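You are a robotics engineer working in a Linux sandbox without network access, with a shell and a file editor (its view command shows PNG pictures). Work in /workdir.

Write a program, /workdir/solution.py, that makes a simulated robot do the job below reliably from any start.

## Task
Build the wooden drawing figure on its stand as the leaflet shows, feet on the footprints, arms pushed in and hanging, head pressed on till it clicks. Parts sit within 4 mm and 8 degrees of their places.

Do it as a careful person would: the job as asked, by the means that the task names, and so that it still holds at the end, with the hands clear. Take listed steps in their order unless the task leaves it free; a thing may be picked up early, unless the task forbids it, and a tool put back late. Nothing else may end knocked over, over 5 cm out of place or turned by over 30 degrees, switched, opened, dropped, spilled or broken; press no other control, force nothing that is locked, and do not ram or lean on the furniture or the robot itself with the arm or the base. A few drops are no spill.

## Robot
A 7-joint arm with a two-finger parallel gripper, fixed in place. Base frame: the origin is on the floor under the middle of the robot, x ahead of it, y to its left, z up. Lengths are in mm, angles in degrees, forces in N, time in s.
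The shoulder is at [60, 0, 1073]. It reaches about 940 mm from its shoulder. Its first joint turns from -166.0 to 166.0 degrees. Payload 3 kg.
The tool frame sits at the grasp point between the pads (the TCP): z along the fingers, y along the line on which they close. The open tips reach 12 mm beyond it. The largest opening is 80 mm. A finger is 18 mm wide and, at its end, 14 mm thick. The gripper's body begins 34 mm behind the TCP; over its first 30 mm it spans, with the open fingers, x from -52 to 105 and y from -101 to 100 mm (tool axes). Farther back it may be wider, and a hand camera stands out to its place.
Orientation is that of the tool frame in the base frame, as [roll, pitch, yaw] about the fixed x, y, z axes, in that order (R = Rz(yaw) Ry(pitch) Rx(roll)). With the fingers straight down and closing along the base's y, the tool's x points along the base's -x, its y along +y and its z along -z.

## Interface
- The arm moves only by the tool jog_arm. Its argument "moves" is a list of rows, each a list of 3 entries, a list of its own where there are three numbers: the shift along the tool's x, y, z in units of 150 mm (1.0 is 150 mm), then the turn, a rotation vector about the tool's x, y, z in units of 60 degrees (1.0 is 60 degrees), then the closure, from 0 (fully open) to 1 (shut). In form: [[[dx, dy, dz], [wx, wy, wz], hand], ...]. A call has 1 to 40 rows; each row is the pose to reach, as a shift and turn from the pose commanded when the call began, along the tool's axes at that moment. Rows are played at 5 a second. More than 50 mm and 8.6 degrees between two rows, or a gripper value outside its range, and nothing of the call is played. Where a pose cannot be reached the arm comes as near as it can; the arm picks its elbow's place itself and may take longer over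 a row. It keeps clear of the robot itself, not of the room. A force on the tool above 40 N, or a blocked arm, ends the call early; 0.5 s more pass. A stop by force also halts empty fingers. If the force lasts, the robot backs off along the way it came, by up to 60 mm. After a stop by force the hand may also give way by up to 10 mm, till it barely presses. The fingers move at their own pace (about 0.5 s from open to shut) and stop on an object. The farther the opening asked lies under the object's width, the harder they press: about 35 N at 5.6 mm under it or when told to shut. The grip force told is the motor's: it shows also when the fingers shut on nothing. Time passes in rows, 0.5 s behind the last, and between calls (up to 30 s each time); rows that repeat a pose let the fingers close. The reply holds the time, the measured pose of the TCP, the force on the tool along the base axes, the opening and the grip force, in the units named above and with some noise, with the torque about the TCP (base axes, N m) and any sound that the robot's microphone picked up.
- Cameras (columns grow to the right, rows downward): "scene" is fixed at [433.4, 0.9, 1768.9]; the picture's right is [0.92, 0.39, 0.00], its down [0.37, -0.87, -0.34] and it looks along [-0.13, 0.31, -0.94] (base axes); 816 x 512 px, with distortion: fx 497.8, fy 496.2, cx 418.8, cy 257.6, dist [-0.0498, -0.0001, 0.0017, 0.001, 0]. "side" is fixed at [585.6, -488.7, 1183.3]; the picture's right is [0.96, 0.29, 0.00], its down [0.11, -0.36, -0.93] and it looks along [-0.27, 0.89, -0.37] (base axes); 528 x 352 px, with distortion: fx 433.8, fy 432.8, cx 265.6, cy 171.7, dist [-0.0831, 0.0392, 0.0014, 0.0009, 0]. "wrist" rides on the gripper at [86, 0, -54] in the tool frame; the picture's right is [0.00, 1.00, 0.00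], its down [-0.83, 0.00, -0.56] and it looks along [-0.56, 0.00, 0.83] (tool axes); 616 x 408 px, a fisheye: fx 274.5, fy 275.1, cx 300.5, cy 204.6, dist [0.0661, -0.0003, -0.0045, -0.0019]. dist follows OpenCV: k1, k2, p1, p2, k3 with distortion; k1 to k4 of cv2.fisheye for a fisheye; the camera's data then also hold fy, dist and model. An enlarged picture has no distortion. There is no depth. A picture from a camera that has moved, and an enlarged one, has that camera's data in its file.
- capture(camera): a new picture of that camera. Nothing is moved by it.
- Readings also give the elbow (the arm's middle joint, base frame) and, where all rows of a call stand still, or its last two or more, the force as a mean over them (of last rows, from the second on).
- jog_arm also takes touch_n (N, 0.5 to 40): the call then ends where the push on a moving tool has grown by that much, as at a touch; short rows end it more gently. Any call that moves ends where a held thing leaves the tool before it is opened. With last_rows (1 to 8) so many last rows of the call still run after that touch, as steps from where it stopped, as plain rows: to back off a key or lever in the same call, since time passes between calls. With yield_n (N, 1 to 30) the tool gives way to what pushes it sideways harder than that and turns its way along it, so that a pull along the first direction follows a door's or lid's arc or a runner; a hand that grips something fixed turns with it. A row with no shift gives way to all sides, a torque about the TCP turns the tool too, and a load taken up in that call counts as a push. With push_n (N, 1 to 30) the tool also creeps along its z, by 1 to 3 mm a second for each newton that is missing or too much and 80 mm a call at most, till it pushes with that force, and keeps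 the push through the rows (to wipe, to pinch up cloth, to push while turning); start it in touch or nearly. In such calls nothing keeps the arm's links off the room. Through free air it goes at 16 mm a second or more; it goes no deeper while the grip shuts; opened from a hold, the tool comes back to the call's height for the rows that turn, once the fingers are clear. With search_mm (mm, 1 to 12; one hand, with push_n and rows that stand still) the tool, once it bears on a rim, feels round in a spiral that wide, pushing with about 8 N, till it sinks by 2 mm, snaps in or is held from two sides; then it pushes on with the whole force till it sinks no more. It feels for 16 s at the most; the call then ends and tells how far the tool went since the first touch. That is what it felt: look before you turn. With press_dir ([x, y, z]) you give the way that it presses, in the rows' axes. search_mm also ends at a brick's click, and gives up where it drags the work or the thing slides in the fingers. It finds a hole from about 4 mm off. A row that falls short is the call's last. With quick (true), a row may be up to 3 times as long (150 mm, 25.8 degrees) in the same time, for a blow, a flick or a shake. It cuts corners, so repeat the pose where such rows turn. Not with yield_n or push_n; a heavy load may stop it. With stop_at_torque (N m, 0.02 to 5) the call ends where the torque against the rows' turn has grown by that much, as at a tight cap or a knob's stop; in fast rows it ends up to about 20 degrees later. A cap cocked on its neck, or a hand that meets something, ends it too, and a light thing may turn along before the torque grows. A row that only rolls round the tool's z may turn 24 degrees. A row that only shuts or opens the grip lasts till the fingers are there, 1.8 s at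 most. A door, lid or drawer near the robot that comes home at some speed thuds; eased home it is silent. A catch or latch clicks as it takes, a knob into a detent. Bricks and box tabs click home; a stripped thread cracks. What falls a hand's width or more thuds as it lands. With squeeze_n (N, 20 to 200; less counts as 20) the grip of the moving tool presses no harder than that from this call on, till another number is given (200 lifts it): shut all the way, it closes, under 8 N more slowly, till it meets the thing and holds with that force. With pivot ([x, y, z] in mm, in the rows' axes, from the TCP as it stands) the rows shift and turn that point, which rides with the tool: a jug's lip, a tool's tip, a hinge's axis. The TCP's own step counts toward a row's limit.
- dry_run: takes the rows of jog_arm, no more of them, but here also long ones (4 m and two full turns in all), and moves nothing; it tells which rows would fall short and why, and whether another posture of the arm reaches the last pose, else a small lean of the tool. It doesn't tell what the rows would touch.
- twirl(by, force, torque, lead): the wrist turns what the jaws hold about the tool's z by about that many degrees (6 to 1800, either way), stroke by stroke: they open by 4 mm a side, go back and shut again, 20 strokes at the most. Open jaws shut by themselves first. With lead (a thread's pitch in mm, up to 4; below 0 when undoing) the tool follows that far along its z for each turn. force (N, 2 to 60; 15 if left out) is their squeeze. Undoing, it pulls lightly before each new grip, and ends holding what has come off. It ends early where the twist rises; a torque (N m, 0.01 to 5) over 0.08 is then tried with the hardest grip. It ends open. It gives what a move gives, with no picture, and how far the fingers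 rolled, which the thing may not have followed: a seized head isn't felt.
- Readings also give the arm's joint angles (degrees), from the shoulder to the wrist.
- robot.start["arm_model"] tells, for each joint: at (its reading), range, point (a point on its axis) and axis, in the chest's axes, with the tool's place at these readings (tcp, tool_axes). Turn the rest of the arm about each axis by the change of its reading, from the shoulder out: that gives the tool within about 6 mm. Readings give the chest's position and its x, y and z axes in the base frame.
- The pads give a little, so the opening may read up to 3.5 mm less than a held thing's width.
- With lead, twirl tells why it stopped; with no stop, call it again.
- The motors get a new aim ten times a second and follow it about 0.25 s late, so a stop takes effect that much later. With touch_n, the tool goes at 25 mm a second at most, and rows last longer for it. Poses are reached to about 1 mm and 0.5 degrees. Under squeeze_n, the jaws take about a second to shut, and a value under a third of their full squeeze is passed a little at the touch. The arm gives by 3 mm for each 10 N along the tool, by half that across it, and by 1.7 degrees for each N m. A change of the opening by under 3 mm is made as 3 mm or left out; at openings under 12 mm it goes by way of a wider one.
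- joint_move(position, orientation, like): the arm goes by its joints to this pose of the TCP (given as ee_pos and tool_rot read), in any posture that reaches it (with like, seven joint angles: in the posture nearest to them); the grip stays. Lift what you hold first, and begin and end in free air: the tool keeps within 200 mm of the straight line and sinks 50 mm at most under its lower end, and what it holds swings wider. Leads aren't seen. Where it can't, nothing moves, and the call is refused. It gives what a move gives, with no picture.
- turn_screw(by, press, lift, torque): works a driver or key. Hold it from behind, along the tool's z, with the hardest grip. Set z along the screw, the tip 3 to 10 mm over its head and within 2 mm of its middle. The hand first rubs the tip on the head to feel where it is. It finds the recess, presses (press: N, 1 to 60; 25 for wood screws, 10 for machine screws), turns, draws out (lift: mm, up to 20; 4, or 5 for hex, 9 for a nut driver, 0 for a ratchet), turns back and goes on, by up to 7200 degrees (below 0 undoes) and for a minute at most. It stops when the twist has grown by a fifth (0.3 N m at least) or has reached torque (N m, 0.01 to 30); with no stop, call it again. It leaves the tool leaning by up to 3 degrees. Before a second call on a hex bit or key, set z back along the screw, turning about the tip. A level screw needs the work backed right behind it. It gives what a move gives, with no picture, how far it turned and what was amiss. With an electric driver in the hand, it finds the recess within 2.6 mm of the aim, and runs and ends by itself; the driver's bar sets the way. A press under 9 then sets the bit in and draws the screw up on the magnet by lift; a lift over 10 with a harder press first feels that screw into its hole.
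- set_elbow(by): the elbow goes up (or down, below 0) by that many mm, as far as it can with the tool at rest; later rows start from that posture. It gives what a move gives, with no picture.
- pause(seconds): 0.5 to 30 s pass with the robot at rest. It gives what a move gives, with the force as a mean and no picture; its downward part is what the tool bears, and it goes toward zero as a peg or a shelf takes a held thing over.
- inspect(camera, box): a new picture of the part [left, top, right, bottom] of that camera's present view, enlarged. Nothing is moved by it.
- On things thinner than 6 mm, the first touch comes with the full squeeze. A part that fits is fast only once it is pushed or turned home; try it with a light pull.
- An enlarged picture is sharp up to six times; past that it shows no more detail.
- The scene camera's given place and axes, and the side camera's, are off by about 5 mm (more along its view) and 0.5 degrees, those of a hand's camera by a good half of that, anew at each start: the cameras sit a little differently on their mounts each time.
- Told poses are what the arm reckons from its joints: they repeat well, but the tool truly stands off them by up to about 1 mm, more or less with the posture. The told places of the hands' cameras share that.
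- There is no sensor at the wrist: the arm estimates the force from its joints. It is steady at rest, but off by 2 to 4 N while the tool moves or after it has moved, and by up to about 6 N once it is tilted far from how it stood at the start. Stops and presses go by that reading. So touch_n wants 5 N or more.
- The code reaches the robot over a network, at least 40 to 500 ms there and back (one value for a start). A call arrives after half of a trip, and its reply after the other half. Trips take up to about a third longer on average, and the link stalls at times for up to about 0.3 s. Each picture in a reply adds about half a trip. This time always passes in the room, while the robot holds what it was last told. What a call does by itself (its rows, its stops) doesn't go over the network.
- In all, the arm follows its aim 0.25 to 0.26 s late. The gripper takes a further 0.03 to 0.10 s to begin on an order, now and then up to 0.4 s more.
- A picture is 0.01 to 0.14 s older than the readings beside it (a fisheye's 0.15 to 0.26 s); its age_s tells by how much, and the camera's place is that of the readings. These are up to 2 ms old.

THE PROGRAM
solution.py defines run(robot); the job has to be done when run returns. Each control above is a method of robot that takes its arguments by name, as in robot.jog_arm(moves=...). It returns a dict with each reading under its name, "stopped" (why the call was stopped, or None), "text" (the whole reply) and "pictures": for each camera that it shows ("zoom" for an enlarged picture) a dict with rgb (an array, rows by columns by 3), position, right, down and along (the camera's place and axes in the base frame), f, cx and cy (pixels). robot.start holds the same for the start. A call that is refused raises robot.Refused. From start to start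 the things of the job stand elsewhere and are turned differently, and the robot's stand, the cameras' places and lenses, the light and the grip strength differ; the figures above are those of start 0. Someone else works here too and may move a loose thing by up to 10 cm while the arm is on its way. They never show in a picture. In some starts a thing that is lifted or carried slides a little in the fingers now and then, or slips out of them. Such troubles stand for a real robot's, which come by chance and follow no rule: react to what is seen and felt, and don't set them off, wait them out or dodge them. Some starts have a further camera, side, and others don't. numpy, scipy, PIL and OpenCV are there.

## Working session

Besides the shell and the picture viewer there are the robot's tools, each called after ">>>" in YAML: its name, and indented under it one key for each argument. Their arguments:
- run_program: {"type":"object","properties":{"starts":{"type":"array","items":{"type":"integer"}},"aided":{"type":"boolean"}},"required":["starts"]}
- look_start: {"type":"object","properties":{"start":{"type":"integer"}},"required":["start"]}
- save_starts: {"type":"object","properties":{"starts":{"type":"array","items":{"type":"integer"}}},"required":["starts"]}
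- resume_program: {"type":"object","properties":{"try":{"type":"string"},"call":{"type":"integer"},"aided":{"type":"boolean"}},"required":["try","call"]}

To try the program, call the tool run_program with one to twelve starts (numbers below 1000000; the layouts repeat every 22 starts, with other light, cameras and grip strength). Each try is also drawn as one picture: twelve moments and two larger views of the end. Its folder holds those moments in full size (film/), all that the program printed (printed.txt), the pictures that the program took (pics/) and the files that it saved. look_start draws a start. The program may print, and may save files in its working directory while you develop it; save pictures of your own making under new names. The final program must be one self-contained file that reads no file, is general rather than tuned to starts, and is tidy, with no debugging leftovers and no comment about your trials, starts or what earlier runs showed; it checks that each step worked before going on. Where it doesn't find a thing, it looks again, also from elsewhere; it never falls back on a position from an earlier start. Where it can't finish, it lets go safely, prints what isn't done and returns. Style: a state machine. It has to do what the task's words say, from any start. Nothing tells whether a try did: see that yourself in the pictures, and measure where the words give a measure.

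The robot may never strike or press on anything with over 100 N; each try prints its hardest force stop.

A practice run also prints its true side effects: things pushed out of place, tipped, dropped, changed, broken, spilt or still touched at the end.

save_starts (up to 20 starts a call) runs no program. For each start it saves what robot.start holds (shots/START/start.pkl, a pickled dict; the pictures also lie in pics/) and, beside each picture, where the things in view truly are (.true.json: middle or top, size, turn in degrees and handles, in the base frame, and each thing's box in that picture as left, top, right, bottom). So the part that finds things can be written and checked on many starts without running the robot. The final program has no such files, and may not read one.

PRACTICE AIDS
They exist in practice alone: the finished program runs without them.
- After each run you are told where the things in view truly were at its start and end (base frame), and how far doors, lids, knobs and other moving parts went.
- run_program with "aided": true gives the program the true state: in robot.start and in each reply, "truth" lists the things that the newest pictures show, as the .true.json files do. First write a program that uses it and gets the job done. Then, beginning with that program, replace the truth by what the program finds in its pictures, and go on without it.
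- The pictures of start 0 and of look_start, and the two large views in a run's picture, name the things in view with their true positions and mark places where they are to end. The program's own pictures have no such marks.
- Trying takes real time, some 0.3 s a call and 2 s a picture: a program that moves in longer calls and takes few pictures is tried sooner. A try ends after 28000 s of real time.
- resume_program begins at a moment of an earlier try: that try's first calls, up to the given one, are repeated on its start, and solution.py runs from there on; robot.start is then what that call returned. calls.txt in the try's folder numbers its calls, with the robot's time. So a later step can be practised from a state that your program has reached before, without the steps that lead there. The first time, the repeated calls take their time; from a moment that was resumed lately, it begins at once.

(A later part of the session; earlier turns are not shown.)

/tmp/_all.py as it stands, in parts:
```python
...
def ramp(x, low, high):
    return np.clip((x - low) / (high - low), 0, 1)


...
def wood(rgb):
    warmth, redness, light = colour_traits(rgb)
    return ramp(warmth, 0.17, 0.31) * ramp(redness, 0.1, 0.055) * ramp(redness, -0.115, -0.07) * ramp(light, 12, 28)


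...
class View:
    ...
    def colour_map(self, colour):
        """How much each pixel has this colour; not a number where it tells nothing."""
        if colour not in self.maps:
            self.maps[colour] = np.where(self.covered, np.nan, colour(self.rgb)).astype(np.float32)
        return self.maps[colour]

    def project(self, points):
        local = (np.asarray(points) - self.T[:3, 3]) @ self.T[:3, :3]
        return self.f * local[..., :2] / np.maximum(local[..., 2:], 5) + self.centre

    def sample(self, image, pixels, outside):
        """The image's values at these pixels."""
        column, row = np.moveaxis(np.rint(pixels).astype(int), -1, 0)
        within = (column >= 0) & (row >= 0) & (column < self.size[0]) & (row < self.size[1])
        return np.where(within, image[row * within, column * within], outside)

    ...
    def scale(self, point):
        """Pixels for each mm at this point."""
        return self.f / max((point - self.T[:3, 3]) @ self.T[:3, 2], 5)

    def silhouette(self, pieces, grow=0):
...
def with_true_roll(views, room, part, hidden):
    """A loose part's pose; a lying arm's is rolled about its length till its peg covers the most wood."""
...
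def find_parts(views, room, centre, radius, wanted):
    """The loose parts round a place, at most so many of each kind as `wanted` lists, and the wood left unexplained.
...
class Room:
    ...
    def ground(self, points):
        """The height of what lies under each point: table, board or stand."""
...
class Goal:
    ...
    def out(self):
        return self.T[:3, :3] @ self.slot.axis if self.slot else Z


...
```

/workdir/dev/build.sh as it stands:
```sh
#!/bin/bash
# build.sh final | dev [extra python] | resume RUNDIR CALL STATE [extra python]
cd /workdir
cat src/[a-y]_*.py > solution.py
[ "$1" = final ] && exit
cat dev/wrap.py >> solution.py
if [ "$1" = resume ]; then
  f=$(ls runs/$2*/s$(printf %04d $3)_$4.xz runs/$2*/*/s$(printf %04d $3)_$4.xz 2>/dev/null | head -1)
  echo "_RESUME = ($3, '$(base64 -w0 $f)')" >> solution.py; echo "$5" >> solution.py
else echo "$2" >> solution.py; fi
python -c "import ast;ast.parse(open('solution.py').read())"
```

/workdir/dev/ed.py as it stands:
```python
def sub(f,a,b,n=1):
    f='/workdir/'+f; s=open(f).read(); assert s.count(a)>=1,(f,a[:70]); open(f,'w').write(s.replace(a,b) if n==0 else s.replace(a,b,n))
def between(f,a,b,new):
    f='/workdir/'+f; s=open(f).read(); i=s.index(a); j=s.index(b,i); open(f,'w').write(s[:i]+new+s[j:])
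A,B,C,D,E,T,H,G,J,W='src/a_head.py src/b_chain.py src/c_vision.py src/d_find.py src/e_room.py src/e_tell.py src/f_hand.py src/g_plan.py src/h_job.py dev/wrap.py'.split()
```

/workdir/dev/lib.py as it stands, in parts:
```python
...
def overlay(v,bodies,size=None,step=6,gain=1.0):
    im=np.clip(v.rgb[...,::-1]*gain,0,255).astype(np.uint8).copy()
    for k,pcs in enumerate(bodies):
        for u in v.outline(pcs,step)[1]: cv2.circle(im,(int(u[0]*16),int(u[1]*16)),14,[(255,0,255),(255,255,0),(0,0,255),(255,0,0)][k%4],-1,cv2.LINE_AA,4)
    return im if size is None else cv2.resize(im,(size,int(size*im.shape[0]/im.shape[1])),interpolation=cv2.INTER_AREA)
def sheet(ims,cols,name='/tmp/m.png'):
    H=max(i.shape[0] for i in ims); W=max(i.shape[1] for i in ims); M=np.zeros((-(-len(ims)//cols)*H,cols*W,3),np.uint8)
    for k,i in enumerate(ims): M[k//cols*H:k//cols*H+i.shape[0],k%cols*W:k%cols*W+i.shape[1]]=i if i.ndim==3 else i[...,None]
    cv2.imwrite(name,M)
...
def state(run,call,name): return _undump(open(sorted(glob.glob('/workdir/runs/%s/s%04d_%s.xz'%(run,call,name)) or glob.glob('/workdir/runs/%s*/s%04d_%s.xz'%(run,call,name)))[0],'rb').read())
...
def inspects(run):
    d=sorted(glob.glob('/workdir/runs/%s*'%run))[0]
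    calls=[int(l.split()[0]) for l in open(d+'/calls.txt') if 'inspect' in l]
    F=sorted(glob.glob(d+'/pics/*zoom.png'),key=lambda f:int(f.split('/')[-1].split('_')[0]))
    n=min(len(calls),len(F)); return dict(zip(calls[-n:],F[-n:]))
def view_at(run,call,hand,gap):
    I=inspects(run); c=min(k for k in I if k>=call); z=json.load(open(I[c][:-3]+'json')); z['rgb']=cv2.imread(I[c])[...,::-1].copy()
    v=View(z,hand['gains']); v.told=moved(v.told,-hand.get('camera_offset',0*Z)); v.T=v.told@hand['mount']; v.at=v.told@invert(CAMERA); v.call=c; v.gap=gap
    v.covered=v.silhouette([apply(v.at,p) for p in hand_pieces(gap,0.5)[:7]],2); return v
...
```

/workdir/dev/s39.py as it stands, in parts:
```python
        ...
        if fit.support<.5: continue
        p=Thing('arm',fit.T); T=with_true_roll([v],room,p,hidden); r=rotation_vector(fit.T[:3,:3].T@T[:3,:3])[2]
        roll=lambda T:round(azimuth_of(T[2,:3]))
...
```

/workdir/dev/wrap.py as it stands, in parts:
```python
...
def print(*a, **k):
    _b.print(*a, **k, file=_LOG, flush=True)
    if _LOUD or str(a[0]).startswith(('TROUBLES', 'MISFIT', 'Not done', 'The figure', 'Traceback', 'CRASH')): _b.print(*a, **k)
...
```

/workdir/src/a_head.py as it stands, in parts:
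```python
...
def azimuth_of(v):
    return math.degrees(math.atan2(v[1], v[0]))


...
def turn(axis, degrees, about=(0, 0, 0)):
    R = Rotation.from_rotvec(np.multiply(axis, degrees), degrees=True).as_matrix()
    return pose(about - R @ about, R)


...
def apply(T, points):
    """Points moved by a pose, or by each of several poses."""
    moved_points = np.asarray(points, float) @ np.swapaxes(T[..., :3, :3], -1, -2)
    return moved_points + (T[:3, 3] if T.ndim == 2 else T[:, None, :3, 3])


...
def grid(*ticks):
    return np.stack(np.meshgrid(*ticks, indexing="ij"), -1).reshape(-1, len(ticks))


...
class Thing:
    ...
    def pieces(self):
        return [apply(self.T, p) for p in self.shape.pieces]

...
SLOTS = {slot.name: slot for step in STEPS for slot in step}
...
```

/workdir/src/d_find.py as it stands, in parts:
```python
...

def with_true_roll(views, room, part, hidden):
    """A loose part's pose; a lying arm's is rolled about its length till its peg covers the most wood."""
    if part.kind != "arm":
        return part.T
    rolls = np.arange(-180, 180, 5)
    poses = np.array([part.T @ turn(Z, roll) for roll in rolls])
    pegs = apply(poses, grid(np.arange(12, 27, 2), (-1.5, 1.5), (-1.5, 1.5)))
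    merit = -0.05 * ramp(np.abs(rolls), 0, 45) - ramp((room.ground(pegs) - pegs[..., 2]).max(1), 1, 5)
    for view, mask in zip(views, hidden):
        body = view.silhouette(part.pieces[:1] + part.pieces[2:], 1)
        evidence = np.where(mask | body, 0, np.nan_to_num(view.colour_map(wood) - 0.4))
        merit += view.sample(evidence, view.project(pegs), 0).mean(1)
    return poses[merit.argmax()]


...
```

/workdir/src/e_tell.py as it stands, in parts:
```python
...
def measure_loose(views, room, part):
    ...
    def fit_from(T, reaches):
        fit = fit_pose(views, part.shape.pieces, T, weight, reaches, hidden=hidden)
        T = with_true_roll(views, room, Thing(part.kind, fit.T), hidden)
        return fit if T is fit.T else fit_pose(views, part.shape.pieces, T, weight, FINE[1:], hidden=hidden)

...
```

View /tmp/m.png

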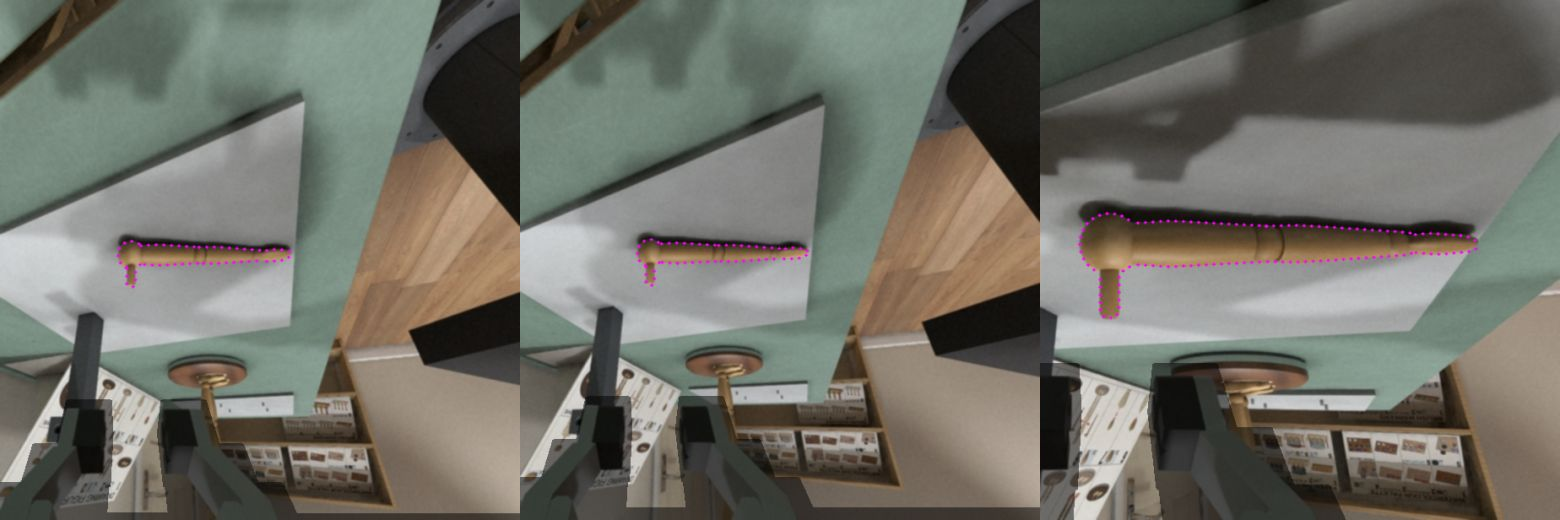

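```bash
cd /workdir; cat > /tmp/e6.py <<'EOF'
exec(open('/workdir/dev/ed.py').read())
sub(D,'''    merit = -0.05 * ramp(np.abs(rolls), 0, 45) - ramp((room.ground(pegs) - pegs[..., 2]).max(1), 1, 5)
''','''    merit = 0.15 * (rolls == 0) - np.abs(rolls) / 2000 - ramp((room.ground(pegs) - pegs[..., 2]).max(1), 1, 5)
''')
sub(D,'''view.project(pegs), 0).mean(1)
''','''view.project(pegs), 0).mean(1) / len(views)
''')
EOF
python /tmp/e6.py; cd dev; python s39.py > /tmp/o.txt; grep '<<<' /tmp/o.txt; cat > s41.py <<'EOF'
from s14 import *
for run in ('048_start34','047_start35'):
  I=inspects(run); x=sorted(int(f.split('/')[-1][1:5]) for f in glob.glob(f'/workdir/runs/{run}/s*_survey.xz'))
  for call in x:
    if call<800: continue
    d=state(run,call,'survey'); room=d['room']; nxt=min(int(f.split('/')[-1][1:5]) for f in glob.glob(f'/workdir/runs/{run}/s*_choose.xz') if int(f.split('/')[-1][1:5])>call)
    V=[view_at(run,c,d['hand'],d['hand']['gap']) for c in I if call<=c<=nxt]
    old=[p for p in state(run,nxt,'choose')['room'].loose if p.kind=='arm']
    t=time.time(); found,_=find_parts(V,room,d['zones'][0],290,[s.kind for s in SLOTS.values() if s.name not in room.built])
    print(run,call,len(V),[round(azimuth_of(p.T[2,:3])) for p in old],[round(azimuth_of(p.T[2,:3])) for p in found],round(time.time()-t))
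EOF
python s41.py
```

```text
043_start31 1123 roll 144 -> 129 sup 0.87 <<<
048_start34 1024 roll -121 -> 44 sup 0.88 <<<
048_start34 1176 roll 0 -> -30 sup 0.77 <<<
048_start34 1263 roll -69 -> -44 sup 0.80 <<<
048_start34 1269 roll 156 -> -49 sup 0.81 <<<
048_start34 1344 roll -1 -> -51 sup 0.84 <<<
048_start34 1445 roll 165 -> -45 sup 0.90 <<<
048_start34 1455 roll -59 -> -44 sup 0.80 <<<
048_start34 1465 roll 166 -> -44 sup 0.90 <<<
048_start34 845 5 [19] [24] 2
048_start34 912 6 [110] [110] 2
048_start34 991 6 [14] [44] 2
048_start34 1072 6 [-84] [-54] 2
048_start34 1151 6 [0] [-39] 2
048_start34 1236 6 [-69] [-40] 2
048_start34 1318 6 [-1] [-40] 2
048_start34 1414 6 [-14] [-39] 2
048_start34 1515 6 [13] [21] 2
048_start34 1587 6 [14] [14] 2
048_start34 1699 6 [7] [7] 3
047_start35 848 6 [6, 126] [6, -43] 3
047_start35 953 5 [19] [19] 2
047_start35 985 5 [16] [16] 2
047_start35 1057 6 [18] [18] 2
047_start35 1159 6 [7] [7] 2
047_start35 1234 6 [-2] [-2] 3
047_start35 1317 6 [13] [17] 2
```

```bash
cd /workdir/dev; cat > s42.py <<'EOF'
from s14 import *
run='047_start35'; call=848; I=inspects(run); d=state(run,call,'survey'); room=d['room']
V=[view_at(run,c,d['hand'],d['hand']['gap']) for c in I if call<=c<=871]
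old=state(run,872,'choose')['room'].loose[1]
found,_=find_parts(V,room,d['zones'][0],290,['arm','arm']); ims=[]
print(old.T.round(1),found[1].T.round(1),room.ground(apply(old.T,[[0,0,0],[27,0,0]])),apply(old.T,[27,0,0]))
for v in V:
    T=old.T; im=overlay(v,[old.pieces[1:2],found[1].pieces[1:2]],step=4); u=v.project(T[:3,3]).astype(int); R=int(50*v.scale(T[:3,3])); im=cv2.copyMakeBorder(im,R,R,R,R,0)[max(u[1],0):u[1]+2*R,max(u[0],0):u[0]+2*R]
    ims.append(cv2.resize(im,(260,260)))
sheet(ims,5)
EOF
python s42.py
```

```text
[[  0.8   0.6   0.  684.8]
 [  0.    0.   -1.  112.7]
 [ -0.6   0.8   0.  757.9]
 [  0.    0.    0.    1. ]] [[ -0.6  -0.8   0.1 686. ]
 [ -0.   -0.   -1.  112.1]
 [  0.8  -0.6  -0.  755.8]
 [  0.    0.    0.    1. ]] [739.28 739.28] [706.69 113.29 742.16]
```

View /tmp/m.png

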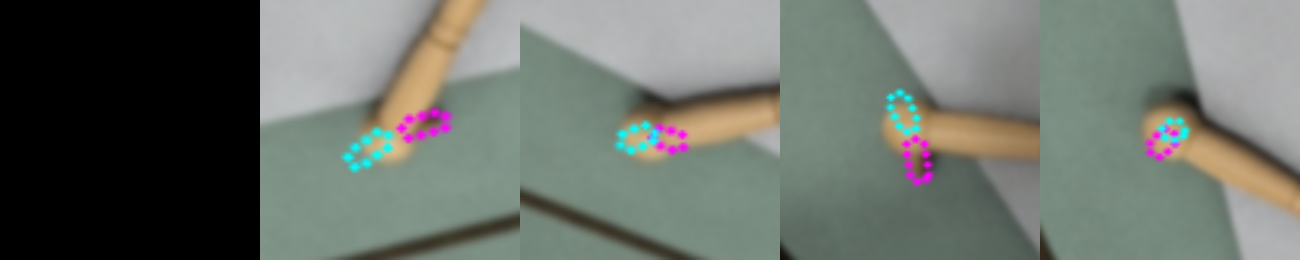

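```bash
cd /workdir/dev; cat >> s42.py <<'EOF'
def curve(views,part):
    rolls=np.arange(-180,180,15); poses=np.array([part.T@turn(Z,r) for r in rolls]); pegs=apply(poses,grid(np.arange(12,27,2),(-1.5,1.5),(-1.5,1.5))); m=0
    for view in views:
        body=view.silhouette(part.pieces[:1]+part.pieces[2:],1); ev=np.where(view.covered|body,0,np.nan_to_num(view.colour_map(wood)-0.4)); m=m+view.sample(ev,view.project(pegs),0).mean(1)/len(views)
    print([(round(azimuth_of(T[2,:3])),round(x,2),round(g)) for T,x,g in zip(poses,m.tolist(),(room.ground(pegs)-pegs[...,2]).max(1))])
curve(V,old); curve(V,found[1])
EOF
python s42.py | tail -2
```

```text
[(-54, -0.1, -16), (-69, -0.16, -13), (-84, -0.23, -10), (-99, -0.26, -5), (-114, -0.27, 2), (-129, -0.27, 7), (-144, -0.24, 12), (-159, -0.18, 6), (-174, -0.1, 7), (171, -0.03, 7), (156, 0.0, 6), (141, 0.01, 2), (126, 0.08, -2), (111, -0.09, -8), (96, -0.2, -15), (81, -0.25, -19), (66, -0.26, -22), (51, -0.28, -25), (36, -0.26, -27), (21, -0.22, -29), (6, -0.16, -30), (-9, -0.09, -30), (-24, -0.04, -29), (-39, -0.06, -20)]
[(141, 0.0, 5), (126, 0.04, 0), (111, -0.09, -6), (96, -0.2, -12), (81, -0.25, -17), (66, -0.27, -20), (51, -0.28, -23), (36, -0.27, -25), (21, -0.23, -27), (6, -0.16, -28), (-9, -0.1, -28), (-24, -0.05, -27), (-39, -0.05, -23), (-54, -0.09, -16), (-69, -0.16, -12), (-84, -0.23, -8), (-99, -0.26, -3), (-114, -0.27, 4), (-129, -0.27, 9), (-144, -0.25, 14), (-159, -0.19, 8), (-174, -0.11, 9), (171, -0.03, 9), (156, -0.0, 8)]
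```

```bash
cd /workdir; cat > /tmp/e7.py <<'EOF'
exec(open('/workdir/dev/ed.py').read())
sub(D,'''def with_true_roll(views, room, part, hidden):
    """A loose part's pose; a lying arm's is rolled about its length till its peg covers the most wood."""
''','''def with_true_roll(views, room, part, hidden, trust):
    """A loose part's pose; an arm's is rolled about its length till its peg covers the most wood, if that gains more
    than the `trust` in the roll that it has."""
''')
sub(D,'''    merit = 0.15 * (rolls == 0) - np.abs(rolls) / 2000 - ramp((room.ground(pegs) - pegs[..., 2]).max(1), 1, 5)
''','''    merit = trust * (rolls == 0) - ramp((room.ground(pegs) - pegs[..., 2]).max(1), 3, 20)
''')
sub(D,'with_true_roll(views, room, part, hidden)\n        part.T = fit','with_true_roll(views, room, part, hidden, 0.02)\n        part.T = fit')
sub(T,'Thing(part.kind, fit.T), hidden)','Thing(part.kind, fit.T), hidden, 0.15)')
EOF
python /tmp/e7.py; cd dev; sed -i 's/with_true_roll(\[v\],room,p,hidden)/with_true_roll([v],room,p,hidden,0.15)/' s39.py; python s39.py | grep '<<<'; cat > s41.py <<'EOF'
from s14 import *
for f in sorted(glob.glob('/workdir/runs/04[378]*/log.txt')+glob.glob('/workdir/runs/03[678]*/log.txt')):
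  run=f.split('/')[3]; I=inspects(run); x=sorted(int(f.split('/')[-1][1:5]) for f in glob.glob(f'/workdir/runs/{run}/s*_survey.xz'))
  C=[int(f.split('/')[-1][1:5]) for f in glob.glob(f'/workdir/runs/{run}/s*_choose.xz')]; n=0
  for call in x:
    if not any(c>call for c in C): continue
    d=state(run,call,'survey'); room=d['room']; nxt=min(c for c in C if c>call); c0=d['zones'][0]
    after=state(run,nxt,'choose')['room']; old=[p for p in after.loose if p.kind=='arm' and np.linalg.norm(p.middle-c0)<200]
    if not old or (n and call<700): continue
    n+=1; V=[view_at(run,c,d['hand'],d['hand']['gap']) for c in I if call<c<=nxt]
    if len(V)<3: continue
    found,_=find_parts(V,after,c0,290,[s.kind for s in SLOTS.values() if s.name not in room.built]); out=[]
    for p in old:
        q=[q for q in found if q.kind=='arm' and np.linalg.norm(q.T[:3,3]-p.T[:3,3])<10]
        out.append((round(azimuth_of(p.T[2,:3])),round(azimuth_of(q[0].T[2,:3])) if q else None))
    print(run,call,len(V),out,'<<<' if any(b is None or abs(a-b)>12 for a,b in out) else '',flush=True)
EOF
timeout 570 python s41.py > /tmp/o2.txt; grep -c . /tmp/o2.txt; grep '<<<' /tmp/o2.txt
```

```text
043_start29 1264 roll 95 -> 110 sup 0.94 <<<
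043_start31 1123 roll 144 -> 129 sup 0.87 <<<
048_start34 1024 roll -121 -> 44 sup 0.88 <<<
048_start34 1176 roll 0 -> -30 sup 0.77 <<<
048_start34 1263 roll -69 -> -44 sup 0.80 <<<
048_start34 1269 roll 156 -> -49 sup 0.81 <<<
048_start34 1344 roll -1 -> -51 sup 0.84 <<<
048_start34 1445 roll 165 -> -45 sup 0.90 <<<
048_start34 1455 roll -59 -> -44 sup 0.80 <<<
048_start34 1465 roll 166 -> -44 sup 0.90 <<<
87
036_start7 40 5 [(9, 38), (113, 113)] <<<
043_start29 37 5 [(15, 38), (112, 112)] <<<
047_start35 1234 5 [(-2, 23)] <<<
048_start34 991 5 [(14, 44)] <<<
048_start34 1072 5 [(-84, -50)] <<<
048_start34 1151 5 [(0, -39)] <<<
048_start34 1236 5 [(-69, -40)] <<<
048_start34 1318 5 [(-1, -41)] <<<
048_start34 1414 5 [(-14, -39)] <<<
```

```bash
cd /workdir/dev; cat > s42.py <<'EOF'
from s14 import *
ims=[]
for run,call in (('036_start7',40),('043_start29',37),('047_start35',1234)):
    I=inspects(run); d=state(run,call,'survey'); room=d['room']; nxt=min(c for c in [int(f.split('/')[-1][1:5]) for f in glob.glob(f'/workdir/runs/{run}/s*_choose.xz')] if c>call)
    V=[view_at(run,c,d['hand'],d['hand']['gap']) for c in I if call<c<=nxt]; after=state(run,nxt,'choose')['room']
    old=[p for p in after.loose if p.kind=='arm' and p.T[2,0]>.8][0]
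    new=[p for p in find_parts(V,after,d['zones'][0],290,[s.kind for s in SLOTS.values() if s.name not in room.built])[0] if p.kind=='arm' and p.T[2,0]>.5][0]
    for v in V:
        T=old.T; im=overlay(v,[old.pieces[1:2],new.pieces[1:2]],step=5); u=v.project(T[:3,3]).astype(int); R=int(45*v.scale(T[:3,3])); im=cv2.copyMakeBorder(im,R,R,R,R,0)[max(u[1],0):u[1]+2*R,max(u[0],0):u[0]+2*R]
        ims.append(cv2.resize(im,(240,240)))
sheet(ims,5)
EOF
python s42.py
```

```text
(no output)
```

View /tmp/m.png

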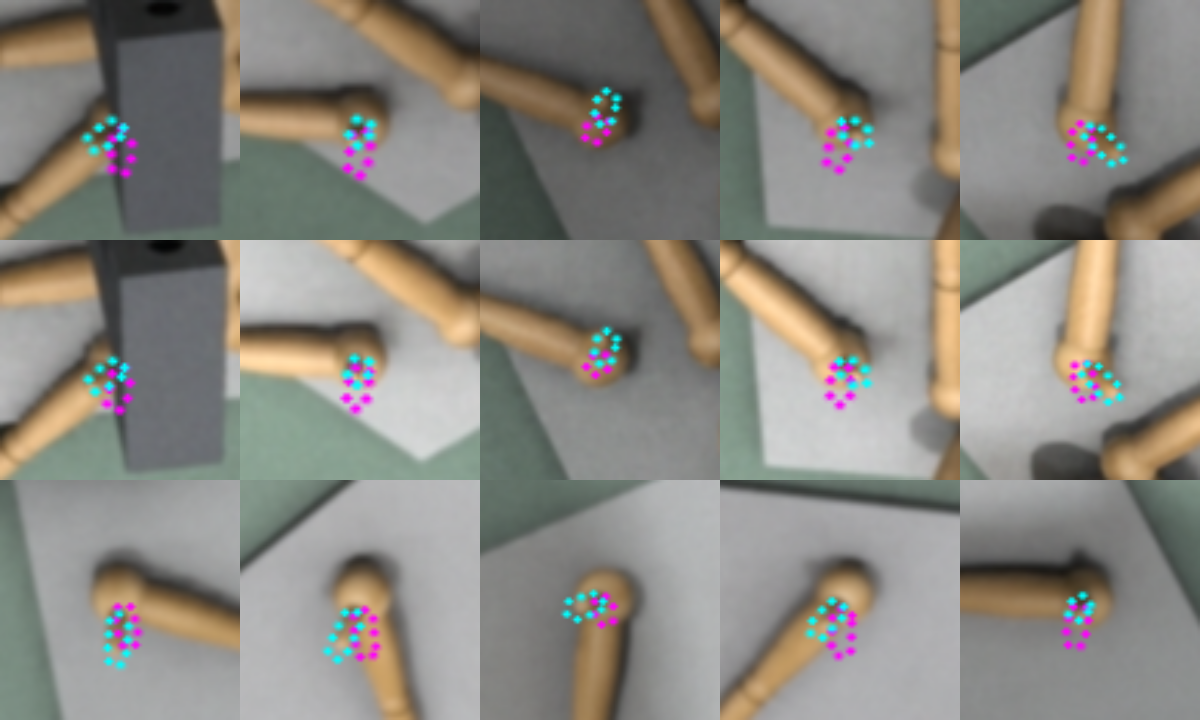

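```bash
cd /workdir; awk 'length>120' src/*.py; dev/build.sh dev
```

```text
(no output)
```

>>> run_program:
  starts: [48,49,50,51,52,53,54,55,56,57]

```text
start 48: the program ran to its end; ended at 1067 s after 805 calls; force stops 0; side effects: none; picture: runs/050_start48/film.png
truly, at the start (base frame, mm): figure stand middle [646.0, -39.0, 761.0], turned -87.0 degrees; wooden lower leg middle [570.0, 301.0, 799.0], turned -76.0 degrees; wooden thigh middle [680.0, 304.0, 791.0], turned -121.0 degrees; wooden arm middle [636.0, -389.0, 756.0], turned 36.0 degrees; wooden lower leg middle [531.0, 493.0, 750.0], turned 134.0 degrees; wooden thigh middle [640.0, 250.0, 791.0], turned -18.0 degrees; wooden arm middle [544.0, -293.0, 756.0], turned -49.0 degrees; wooden hip block middle [550.0, -366.0, 784.0], turned -159.0 degrees; wooden waist ball middle [728.0, 387.0, 758.0], turned 60.0 degrees; wooden chest block middle [757.0, -383.0, 786.0], turned 67.0 degrees; wooden head middle [725.0, -235.0, 762.0], turned 89.0 degrees; body parts board middle [626.0, -325.0, 820.0], turned -89.0 degrees
truly, at the end (base frame, mm): figure stand middle [646.0, -39.0, 761.0], turned -87.0 degrees; wooden lower leg middle [633.0, -23.0, 812.0], turned -87.0 degrees; wooden thigh middle [647.0, -56.0, 888.0], turned 180.0 degrees; wooden arm middle [647.0, -70.0, 954.0], turned 92.0 degrees; wooden lower leg middle [634.0, -56.0, 812.0], turned -89.0 degrees; wooden thigh middle [645.0, -22.0, 888.0], turned 178.0 degrees; wooden arm middle [646.0, -8.0, 954.0], turned -88.0 degrees; wooden hip block middle [646.0, -39.0, 952.0], turned 93.0 degrees; wooden waist ball middle [646.0, -39.0, 960.0], turned -19.0 degrees; wooden chest block middle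 [646.0, -39.0, 1006.0], turned 92.0 degrees; wooden head middle [646.0, -39.0, 1057.0], turned -175.0 degrees
TROUBLES ['2 find_stand: the stand is not in sight']
MISFIT {'left lower leg': [-0.1, -1.1], 'right lower leg': [-0.0, 0.6], 'right thigh': [0.7, 0.0], 'left thigh': [0.4, 0.0], 'hip block': [-0.6, 0.2], 'waist ball': [-0.1, 0.0], 'chest block': [0.5, -0.4], 'head': [-0.3, 0.0], 'left arm': [-0.6, 0.0], 'right arm': [-1.1, -0.7]}
The figure is built.

start 49: the program ran to its end; ended at 2432 s after 1618 calls; force stops 0; side effects: none; picture: runs/050_start49/film.png
truly, at the start (base frame, mm): figure stand middle [506.0, -13.0, 761.0], turned -96.0 degrees; wooden lower leg middle [598.0, 330.0, 799.0], turned 84.0 degrees; wooden thigh middle [465.0, 308.0, 791.0], turned 96.0 degrees; wooden arm middle [474.0, -335.0, 756.0], turned 2.0 degrees; wooden lower leg middle [448.0, 552.0, 750.0], turned -109.0 degrees; wooden thigh middle [364.0, 377.0, 791.0], turned 71.0 degrees; wooden arm middle [612.0, -287.0, 756.0], turned 169.0 degrees; wooden hip block middle [579.0, -198.0, 784.0], turned 175.0 degrees; wooden waist ball middle [404.0, 261.0, 758.0], turned -108.0 degrees; wooden chest block middle [581.0, -369.0, 786.0], turned 48.0 degrees; wooden head middle [417.0, -294.0, 762.0], turned -74.0 degrees; leg parts board middle [503.0, 355.0, 749.0], turned -90.0 degrees
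truly, at the end (base frame, mm): figure stand middle [506.0, -13.0, 761.0], turned -96.0 degrees; wooden lower leg middle [496.0, 5.0, 812.0], turned -96.0 degrees; wooden thigh middle [505.0, -31.0, 888.0], turned -177.0 degrees; wooden arm middle [503.0, -45.0, 954.0], turned 83.0 degrees; wooden lower leg middle [493.0, -29.0, 812.0], turned -95.0 degrees; wooden thigh middle [508.0, 4.0, 888.0], turned -176.0 degrees; wooden arm middle [510.0, 19.0, 954.0], turned -97.0 degrees; wooden hip block middle [507.0, -13.0, 952.0], turned -96.0 degrees; wooden waist ball middle [507.0, -13.0, 960.0], turned 115.0 degrees; wooden chest block middle [507.0, -13.0, 1006.0], turned 84.0 degrees; wooden head middle [507.0, -13.0, 1057.0], turned -43.0 degrees; drawing figure leaflet middle [785.0, 36.0, 873.0], turned -89.0 degrees; body parts board middle [501.0, -280.0, 820.0], turned -93.0 degrees
TROUBLES ['95 approach: something has been moved', '164 set_on: the right lower leg has slid in the jaws', '342 approach: something has been moved', '553 approach: something has been moved', '797 approach: something has been moved', '964 take: the part slipped out of the fingers', "1051 align: the part's seat cannot be seen", "1078 align: the part's seat cannot be seen", "1104 align: the part's seat cannot be seen", '1273 approach: something has been moved', '1320 check_hold: the arm cannot be made out in the jaws', '1324 check_hold: the arm cannot be made out in the jaws', '1330 check_hold: the arm cannot be made out in the jaws']
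MISFIT {'right lower leg': [-0.4, 0.7], 'left lower leg': [-0.4, 0.3], 'left thigh': [0.4, 0.0], 'right thigh': [0.0, 0.0], 'hip block': [-0.5, -0.3], 'waist ball': [0.6, 0.0], 'chest block': [0.6, -0.1], 'head': [-0.6, 0.0], 'left arm': [0.4, -0.1], 'right arm': [0.2, 0.0]}
The figure is built.

start 50: the program ran to its end; ended at 1120 s after 831 calls; force stops 0; side effects: none; picture: runs/050_start50/film.png
truly, at the start (base frame, mm): figure stand middle [410.0, 378.0, 761.0], turned -38.0 degrees; wooden lower leg middle [267.0, 687.0, 799.0], turned 117.0 degrees; wooden thigh middle [202.0, 662.0, 791.0], turned -61.0 degrees; wooden arm middle [698.0, 114.0, 754.0], turned -28.0 degrees; wooden lower leg middle [12.0, 575.0, 799.0], turned -3.0 degrees; wooden thigh middle [194.0, 721.0, 791.0], turned -31.0 degrees; wooden arm middle [661.0, 242.0, 752.0], turned 128.0 degrees; wooden hip block middle [463.0, 182.0, 784.0], turned -33.0 degrees; wooden waist ball middle [122.0, 730.0, 758.0], turned -98.0 degrees; wooden chest block middle [737.0, 196.0, 786.0], turned -21.0 degrees; wooden head middle [624.0, 114.0, 762.0], turned 159.0 degrees; drawing figure leaflet middle [514.0, 670.0, 873.0], turned -44.0 degrees; leg parts board middle [140.0, 642.0, 749.0], turned -45.0 degrees
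truly, at the end (base frame, mm): figure stand middle [410.0, 378.0, 761.0], turned -38.0 degrees; wooden lower leg middle [416.0, 358.0, 812.0], turned -38.0 degrees; wooden thigh middle [423.0, 368.0, 888.0], turned -116.0 degrees; wooden arm middle [384.0, 399.0, 954.0], turned -40.0 degrees; wooden lower leg middle [389.0, 379.0, 812.0], turned -39.0 degrees; wooden thigh middle [396.0, 389.0, 888.0], turned 31.0 degrees; wooden arm middle [434.0, 358.0, 954.0], turned 140.0 degrees; wooden hip block middle [409.0, 379.0, 952.0], turned 142.0 degrees; wooden waist ball middle [409.0, 379.0, 960.0], turned -4.0 degrees; wooden chest block middle [409.0, 379.0, 1006.0], turned -40.0 degrees; wooden head middle [409.0, 379.0, 1057.0], turned -28.0 degrees; body parts board middle [577.0, 190.0, 820.0], turned -48.0 degrees
TROUBLES ['442 approach: something has been moved']
MISFIT {'left lower leg': [-1.6, -0.2], 'right lower leg': [-1.5, -0.4], 'right thigh': [1.1, 0.0], 'left thigh': [0.7, 0.0], 'hip block': [-0.8, -0.1], 'waist ball': [-0.2, 0.0], 'chest block': [0.5, -1.4], 'head': [-0.4, 0.0], 'left arm': [0.7, 0.1], 'right arm': [0.5, 0.7]}
The figure is built.

start 51: the program ran to its end; ended at 1310 s after 951 calls; force stops 0; side effects: none; picture: runs/050_start51/film.png
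truly, at the start (base frame, mm): figure stand middle [278.0, 391.0, 761.0], turned -39.0 degrees; wooden lower leg middle [-27.0, 697.0, 799.0], turned 117.0 degrees; wooden thigh middle [69.0, 467.0, 791.0], turned -110.0 degrees; wooden arm middle [636.0, 144.0, 761.0], turned -170.0 degrees; wooden lower leg middle [65.0, 748.0, 799.0], turned -149.0 degrees; wooden thigh middle [178.0, 646.0, 791.0], turned 73.0 degrees; wooden arm middle [569.0, 201.0, 756.0], turned 139.0 degrees; wooden hip block middle [370.0, 190.0, 784.0], turned 1.0 degrees; wooden waist ball middle [114.0, 508.0, 758.0], turned 149.0 degrees; wooden chest block middle [615.0, 276.0, 786.0], turned 144.0 degrees; wooden head middle [540.0, 359.0, 762.0], turned 54.0 degrees; body parts board middle [514.0, 215.0, 820.0], turned -44.0 degrees; leg parts board middle [69.0, 642.0, 749.0], turned -45.0 degrees; drawing figure leaflet middle [520.0, 600.0, 873.0], turned -42.0 degrees
truly, at the end (base frame, mm): figure stand middle [278.0, 391.0, 761.0], turned -39.0 degrees; wooden lower leg middle [284.0, 371.0, 812.0], turned -39.0 degrees; wooden thigh middle [292.0, 381.0, 888.0], turned 81.0 degrees; wooden arm middle [254.0, 410.0, 954.0], turned -38.0 degrees; wooden lower leg middle [257.0, 393.0, 812.0], turned -39.0 degrees; wooden thigh middle [265.0, 402.0, 888.0], turned 107.0 degrees; wooden arm middle [303.0, 372.0, 954.0], turned 141.0 degrees; wooden hip block middle [278.0, 391.0, 952.0], turned -37.0 degrees; wooden waist ball middle [279.0, 391.0, 960.0], turned -85.0 degrees; wooden chest block middle [279.0, 391.0, 1006.0], turned 142.0 degrees; wooden head middle [278.0, 391.0, 1057.0], turned 16.0 degrees; drawing figure leaflet middle [520.0, 600.0, 873.0], turned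 -42.0 degrees
TROUBLES ['93 approach: something has been moved']
MISFIT {'left lower leg': [0.1, -0.2], 'right lower leg': [0.2, 0.2], 'left thigh': [0.6, 0.0], 'right thigh': [0.4, 0.0], 'hip block': [-1.4, -0.9], 'waist ball': [0.6, 0.0], 'chest block': [1.1, 0.3], 'head': [-0.3, 0.0], 'right arm': [-0.9, -0.2], 'left arm': [-1.0, -0.0]}
The figure is built.

start 52: the program ran to its end; ended at 1156 s after 869 calls; force stops 0; side effects: none; picture: runs/050_start52/film.png
truly, at the start (base frame, mm): figure stand middle [705.0, 91.0, 761.0], turned -92.0 degrees; wooden lower leg middle [784.0, 390.0, 799.0], turned -154.0 degrees; wooden thigh middle [665.0, 462.0, 791.0], turned 146.0 degrees; wooden arm middle [629.0, -278.0, 756.0], turned -106.0 degrees; wooden lower leg middle [600.0, 522.0, 799.0], turned 62.0 degrees; wooden thigh middle [772.0, 484.0, 791.0], turned 93.0 degrees; wooden arm middle [682.0, -87.0, 756.0], turned 66.0 degrees; wooden hip block middle [768.0, -203.0, 784.0], turned 68.0 degrees; wooden waist ball middle [588.0, 433.0, 758.0], turned 28.0 degrees; wooden chest block middle [739.0, -287.0, 786.0], turned -123.0 degrees; wooden head middle [688.0, -159.0, 762.0], turned 140.0 degrees; body parts board middle [703.0, -173.0, 820.0], turned -97.0 degrees
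truly, at the end (base frame, mm): figure stand middle [705.0, 91.0, 761.0], turned -92.0 degrees; wooden lower leg middle [693.0, 75.0, 812.0], turned -92.0 degrees; wooden thigh middle [705.0, 74.0, 888.0], turned 40.0 degrees; wooden arm middle [707.0, 123.0, 954.0], turned -93.0 degrees; wooden lower leg middle [694.0, 109.0, 812.0], turned -92.0 degrees; wooden thigh middle [706.0, 108.0, 888.0], turned -108.0 degrees; wooden arm middle [705.0, 58.0, 954.0], turned 88.0 degrees; wooden hip block middle [706.0, 91.0, 952.0], turned 88.0 degrees; wooden waist ball middle [706.0, 91.0, 960.0], turned 101.0 degrees; wooden chest block middle [706.0, 91.0, 1006.0], turned -92.0 degrees; wooden head middle [706.0, 91.0, 1057.0], turned 64.0 degrees; body parts board middle [703.0, -174.0, 820.0], turned -97.0 degrees
TROUBLES ['257 approach: something has been moved']
MISFIT {'right lower leg': [-0.2, 0.4], 'left lower leg': [-0.2, -0.3], 'right thigh': [0.2, 0.0], 'left thigh': [1.0, 0.0], 'hip block': [-0.8, -0.4], 'waist ball': [0.5, 0.0], 'chest block': [0.6, 0.3], 'head': [-0.3, 0.0], 'right arm': [0.3, -0.2], 'left arm': [1.2, 0.1]}
The figure is built.

start 53: the program ran to its end; ended at 1386 s after 1049 calls; force stops 0; side effects: none; picture: runs/050_start53/film.png
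truly, at the start (base frame, mm): figure stand middle [405.0, 469.0, 761.0], turned -45.0 degrees; wooden lower leg middle [143.0, 807.0, 799.0], turned -171.0 degrees; wooden thigh middle [218.0, 735.0, 791.0], turned -45.0 degrees; wooden arm middle [616.0, 256.0, 756.0], turned 25.0 degrees; wooden lower leg middle [13.0, 662.0, 799.0], turned -20.0 degrees; wooden thigh middle [105.0, 600.0, 791.0], turned 147.0 degrees; wooden arm middle [671.0, 319.0, 756.0], turned 133.0 degrees; wooden hip block middle [528.0, 274.0, 784.0], turned -168.0 degrees; wooden waist ball middle [171.0, 479.0, 755.0], turned 14.0 degrees; wooden chest block middle [653.0, 172.0, 786.0], turned 13.0 degrees; wooden head middle [733.0, 252.0, 762.0], turned 114.0 degrees; leg parts board middle [175.0, 677.0, 749.0], turned -45.0 degrees; drawing figure leaflet middle [592.0, 656.0, 873.0], turned -45.0 degrees; body parts board middle [594.0, 254.0, 820.0], turned -40.0 degrees
truly, at the end (base frame, mm): figure stand middle [405.0, 469.0, 761.0], turned -45.0 degrees; wooden lower leg middle [409.0, 448.0, 812.0], turned -45.0 degrees; wooden thigh middle [393.0, 481.0, 888.0], turned 104.0 degrees; wooden arm middle [383.0, 491.0, 954.0], turned -44.0 degrees; wooden lower leg middle [385.0, 473.0, 812.0], turned -46.0 degrees; wooden thigh middle [417.0, 457.0, 888.0], turned 12.0 degrees; wooden arm middle [428.0, 448.0, 954.0], turned 136.0 degrees; wooden hip block middle [406.0, 469.0, 952.0], turned -44.0 degrees; wooden waist ball middle [406.0, 469.0, 960.0], turned 15.0 degrees; wooden chest block middle [406.0, 469.0, 1006.0], turned 135.0 degrees; wooden head middle [406.0, 469.0, 1057.0], turned -47.0 degrees; drawing figure leaflet middle [592.0, 656.0, 873.0],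 turned -45.0 degrees; body parts board middle [596.0, 250.0, 820.0], turned -40.0 degrees
TROUBLES ['152 approach: something has been moved', '242 approach: something has been moved', '497 approach: something has been moved', '820 approach: something has been moved']
MISFIT {'left lower leg': [-0.1, 0.0], 'right lower leg': [0.0, -0.2], 'left thigh': [0.5, 0.0], 'right thigh': [1.1, 0.0], 'hip block': [-1.0, 1.0], 'waist ball': [-0.1, 0.0], 'chest block': [0.3, 0.8], 'head': [-0.4, 0.0], 'right arm': [-0.9, 0.2], 'left arm': [-1.5, 0.8]}
The figure is built.

start 54: the program ran to its end; ended at 1462 s after 959 calls; force stops 0; side effects: none; picture: runs/050_start54/film.png
truly, at the start (base frame, mm): figure stand middle [306.0, 438.0, 761.0], turned -63.0 degrees; wooden lower leg middle [30.0, 622.0, 799.0], turned -46.0 degrees; wooden thigh middle [23.0, 837.0, 791.0], turned 53.0 degrees; wooden arm middle [342.0, 215.0, 755.0], turned 154.0 degrees; wooden lower leg middle [178.0, 740.0, 799.0], turned 32.0 degrees; wooden thigh middle [91.0, 677.0, 791.0], turned -170.0 degrees; wooden arm middle [425.0, 239.0, 756.0], turned -172.0 degrees; wooden hip block middle [584.0, 209.0, 784.0], turned 14.0 degrees; wooden waist ball middle [47.0, 784.0, 758.0], turned 179.0 degrees; wooden chest block middle [474.0, 152.0, 786.0], turned -80.0 degrees; wooden head middle [541.0, 267.0, 762.0], turned -54.0 degrees; leg parts board middle [69.0, 713.0, 749.0], turned -45.0 degrees
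truly, at the end (base frame, mm): figure stand middle [306.0, 438.0, 761.0], turned -63.0 degrees; wooden lower leg middle [288.0, 448.0, 812.0], turned -62.0 degrees; wooden thigh middle [314.0, 422.0, 888.0], turned -157.0 degrees; wooden arm middle [322.0, 411.0, 954.0], turned 118.0 degrees; wooden lower leg middle [304.0, 417.0, 812.0], turned -63.0 degrees; wooden thigh middle [298.0, 453.0, 888.0], turned 38.0 degrees; wooden arm middle [292.0, 465.0, 954.0], turned -62.0 degrees; wooden hip block middle [307.0, 438.0, 952.0], turned 117.0 degrees; wooden waist ball middle [307.0, 438.0, 960.0], turned 63.0 degrees; wooden chest block middle [307.0, 438.0, 1006.0], turned -62.0 degrees; wooden head middle [307.0, 438.0, 1057.0], turned 20.0 degrees; body parts board middle [475.0, 264.0, 820.0], turned -47.0 degrees
TROUBLES ['391 carry: the part slipped out of the fingers']
MISFIT {'right lower leg': [0.8, 0.4], 'left lower leg': [0.7, -0.7], 'left thigh': [0.9, 0.0], 'right thigh': [1.5, 0.0], 'hip block': [-1.3, -0.6], 'waist ball': [-0.3, 0.0], 'chest block': [0.3, 0.5], 'head': [-0.4, 0.0], 'right arm': [-1.6, -0.0], 'left arm': [-1.0, 0.4]}
The figure is built.

start 55: the program ran to its end; ended at 1310 s after 936 calls; force stops 0; side effects: none; picture: runs/050_start55/film.png
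truly, at the start (base frame, mm): figure stand middle [442.0, 400.0, 761.0], turned -39.0 degrees; wooden lower leg middle [240.0, 514.0, 799.0], turned -63.0 degrees; wooden thigh middle [117.0, 571.0, 791.0], turned -132.0 degrees; wooden arm middle [584.0, 251.0, 759.0], turned -141.0 degrees; wooden lower leg middle [242.0, 747.0, 799.0], turned -95.0 degrees; wooden thigh middle [293.0, 681.0, 791.0], turned 171.0 degrees; wooden arm middle [586.0, 131.0, 756.0], turned -90.0 degrees; wooden hip block middle [540.0, 181.0, 784.0], turned -65.0 degrees; wooden waist ball middle [104.0, 709.0, 758.0], turned -41.0 degrees; wooden chest block middle [793.0, 179.0, 786.0], turned 72.0 degrees; wooden head middle [733.0, 144.0, 762.0], turned 12.0 degrees; body parts board middle [637.0, 184.0, 820.0], turned -46.0 degrees
truly, at the end (base frame, mm): figure stand middle [442.0, 400.0, 761.0], turned -39.0 degrees; wooden lower leg middle [421.0, 401.0, 812.0], turned -39.0 degrees; wooden thigh middle [456.0, 389.0, 888.0], turned -162.0 degrees; wooden arm middle [468.0, 380.0, 954.0], turned 142.0 degrees; wooden lower leg middle [448.0, 379.0, 812.0], turned -39.0 degrees; wooden thigh middle [429.0, 410.0, 888.0], turned 143.0 degrees; wooden arm middle [418.0, 419.0, 954.0], turned -38.0 degrees; wooden hip block middle [443.0, 400.0, 952.0], turned -39.0 degrees; wooden waist ball middle [442.0, 400.0, 960.0], turned -92.0 degrees; wooden chest block middle [443.0, 400.0, 1006.0], turned 142.0 degrees; wooden head middle [443.0, 400.0, 1057.0], turned -27.0 degrees
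TROUBLES ['148 approach: something has been moved', '399 approach: the waist ball is not where it was', '429 approach: something has been moved']
MISFIT {'left lower leg': [-0.5, -0.1], 'right lower leg': [-0.6, 0.1], 'right thigh': [1.4, 0.0], 'left thigh': [0.9, 0.0], 'hip block': [-1.3, -0.5], 'waist ball': [0.2, 0.0], 'chest block': [0.6, 1.2], 'head': [-0.4, 0.0], 'right arm': [-1.2, 0.1], 'left arm': [-0.4, -0.1]}
The figure is built.

start 56: the program ran to its end; ended at 1248 s after 956 calls; force stops 0; side effects: none; picture: runs/050_start56/film.png
truly, at the start (base frame, mm): figure stand middle [463.0, 385.0, 761.0], turned -47.0 degrees; wooden lower leg middle [171.0, 565.0, 799.0], turned 52.0 degrees; wooden thigh middle [42.0, 711.0, 753.0], turned -101.0 degrees; wooden arm middle [610.0, 249.0, 756.0], turned 156.0 degrees; wooden lower leg middle [233.0, 629.0, 799.0], turned -70.0 degrees; wooden thigh middle [326.0, 699.0, 791.0], turned -108.0 degrees; wooden arm middle [809.0, 238.0, 752.0], turned -16.0 degrees; wooden hip block middle [685.0, 171.0, 784.0], turned -60.0 degrees; wooden waist ball middle [130.0, 536.0, 758.0], turned 139.0 degrees; wooden chest block middle [555.0, 153.0, 786.0], turned 148.0 degrees; wooden head middle [736.0, 110.0, 762.0], turned -121.0 degrees; leg parts board middle [211.0, 642.0, 749.0], turned -45.0 degrees
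truly, at the end (base frame, mm): figure stand middle [463.0, 385.0, 761.0], turned -47.0 degrees; wooden lower leg middle [466.0, 365.0, 812.0], turned -46.0 degrees; wooden thigh middle [475.0, 373.0, 888.0], turned 145.0 degrees; wooden arm middle [443.0, 407.0, 954.0], turned -46.0 degrees; wooden lower leg middle [443.0, 389.0, 812.0], turned -46.0 degrees; wooden thigh middle [452.0, 398.0, 888.0], turned 119.0 degrees; wooden arm middle [486.0, 362.0, 954.0], turned 134.0 degrees; wooden hip block middle [463.0, 385.0, 952.0], turned -47.0 degrees; wooden waist ball middle [463.0, 385.0, 960.0], turned -146.0 degrees; wooden chest block middle [464.0, 385.0, 1006.0], turned 133.0 degrees; wooden head middle [464.0, 385.0, 1057.0], turned 68.0 degrees
TROUBLES ['93 approach: something has been moved', '516 approach: something has been moved', '780 carry: the part slipped out of the fingers']
MISFIT {'right lower leg': [0.1, 0.2], 'left lower leg': [0.0, -0.1], 'right thigh': [0.8, 0.0], 'left thigh': [0.6, 0.0], 'hip block': [-0.5, 0.7], 'waist ball': [-0.4, 0.0], 'chest block': [0.3, 0.2], 'head': [-0.4, 0.0], 'right arm': [-1.4, -0.1], 'left arm': [0.0, 0.5]}
The figure is built.

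start 57: the program ran to its end; ended at 1028 s after 836 calls; force stops 0; side effects: none; picture: runs/050_start57/film.png
truly, at the start (base frame, mm): figure stand middle [421.0, 420.0, 761.0], turned -57.0 degrees; wooden lower leg middle [128.0, 756.0, 799.0], turned -124.0 degrees; wooden thigh middle [210.0, 470.0, 753.0], turned 40.0 degrees; wooden arm middle [688.0, 172.0, 752.0], turned 2.0 degrees; wooden lower leg middle [174.0, 633.0, 799.0], turned -48.0 degrees; wooden thigh middle [52.0, 604.0, 791.0], turned 0.0 degrees; wooden arm middle [588.0, 237.0, 756.0], turned 149.0 degrees; wooden hip block middle [685.0, 346.0, 784.0], turned 94.0 degrees; wooden waist ball middle [106.0, 573.0, 758.0], turned 53.0 degrees; wooden chest block middle [600.0, 106.0, 786.0], turned -47.0 degrees; wooden head middle [474.0, 239.0, 762.0], turned 117.0 degrees; body parts board middle [616.0, 238.0, 820.0], turned -49.0 degrees
truly, at the end (base frame, mm): figure stand middle [421.0, 420.0, 761.0], turned -57.0 degrees; wooden lower leg middle [421.0, 399.0, 812.0], turned -57.0 degrees; wooden thigh middle [431.0, 406.0, 888.0], turned -46.0 degrees; wooden arm middle [404.0, 447.0, 954.0], turned -58.0 degrees; wooden lower leg middle [402.0, 428.0, 812.0], turned -56.0 degrees; wooden thigh middle [412.0, 434.0, 888.0], turned -17.0 degrees; wooden arm middle [437.0, 394.0, 954.0], turned 122.0 degrees; wooden hip block middle [422.0, 420.0, 952.0], turned -56.0 degrees; wooden waist ball middle [422.0, 420.0, 960.0], turned -64.0 degrees; wooden chest block middle [422.0, 420.0, 1006.0], turned 122.0 degrees; wooden head middle [421.0, 420.0, 1057.0], turned -32.0 degrees; body parts board middle [616.0, 237.0, 820.0], turned -49.0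 degrees; drawing figure leaflet middle [596.0, 654.0, 873.0], turned -45.0 degrees
TROUBLES []
MISFIT {'left lower leg': [-0.5, -0.3], 'right lower leg': [-0.3, 0.2], 'left thigh': [1.6, 0.0], 'right thigh': [1.8, 0.0], 'hip block': [-1.9, 0.1], 'waist ball': [-0.7, 0.0], 'chest block': [0.5, -1.1], 'head': [-0.1, 0.0], 'left arm': [-1.0, -0.6], 'right arm': [0.4, 0.6]}
The figure is built.
```

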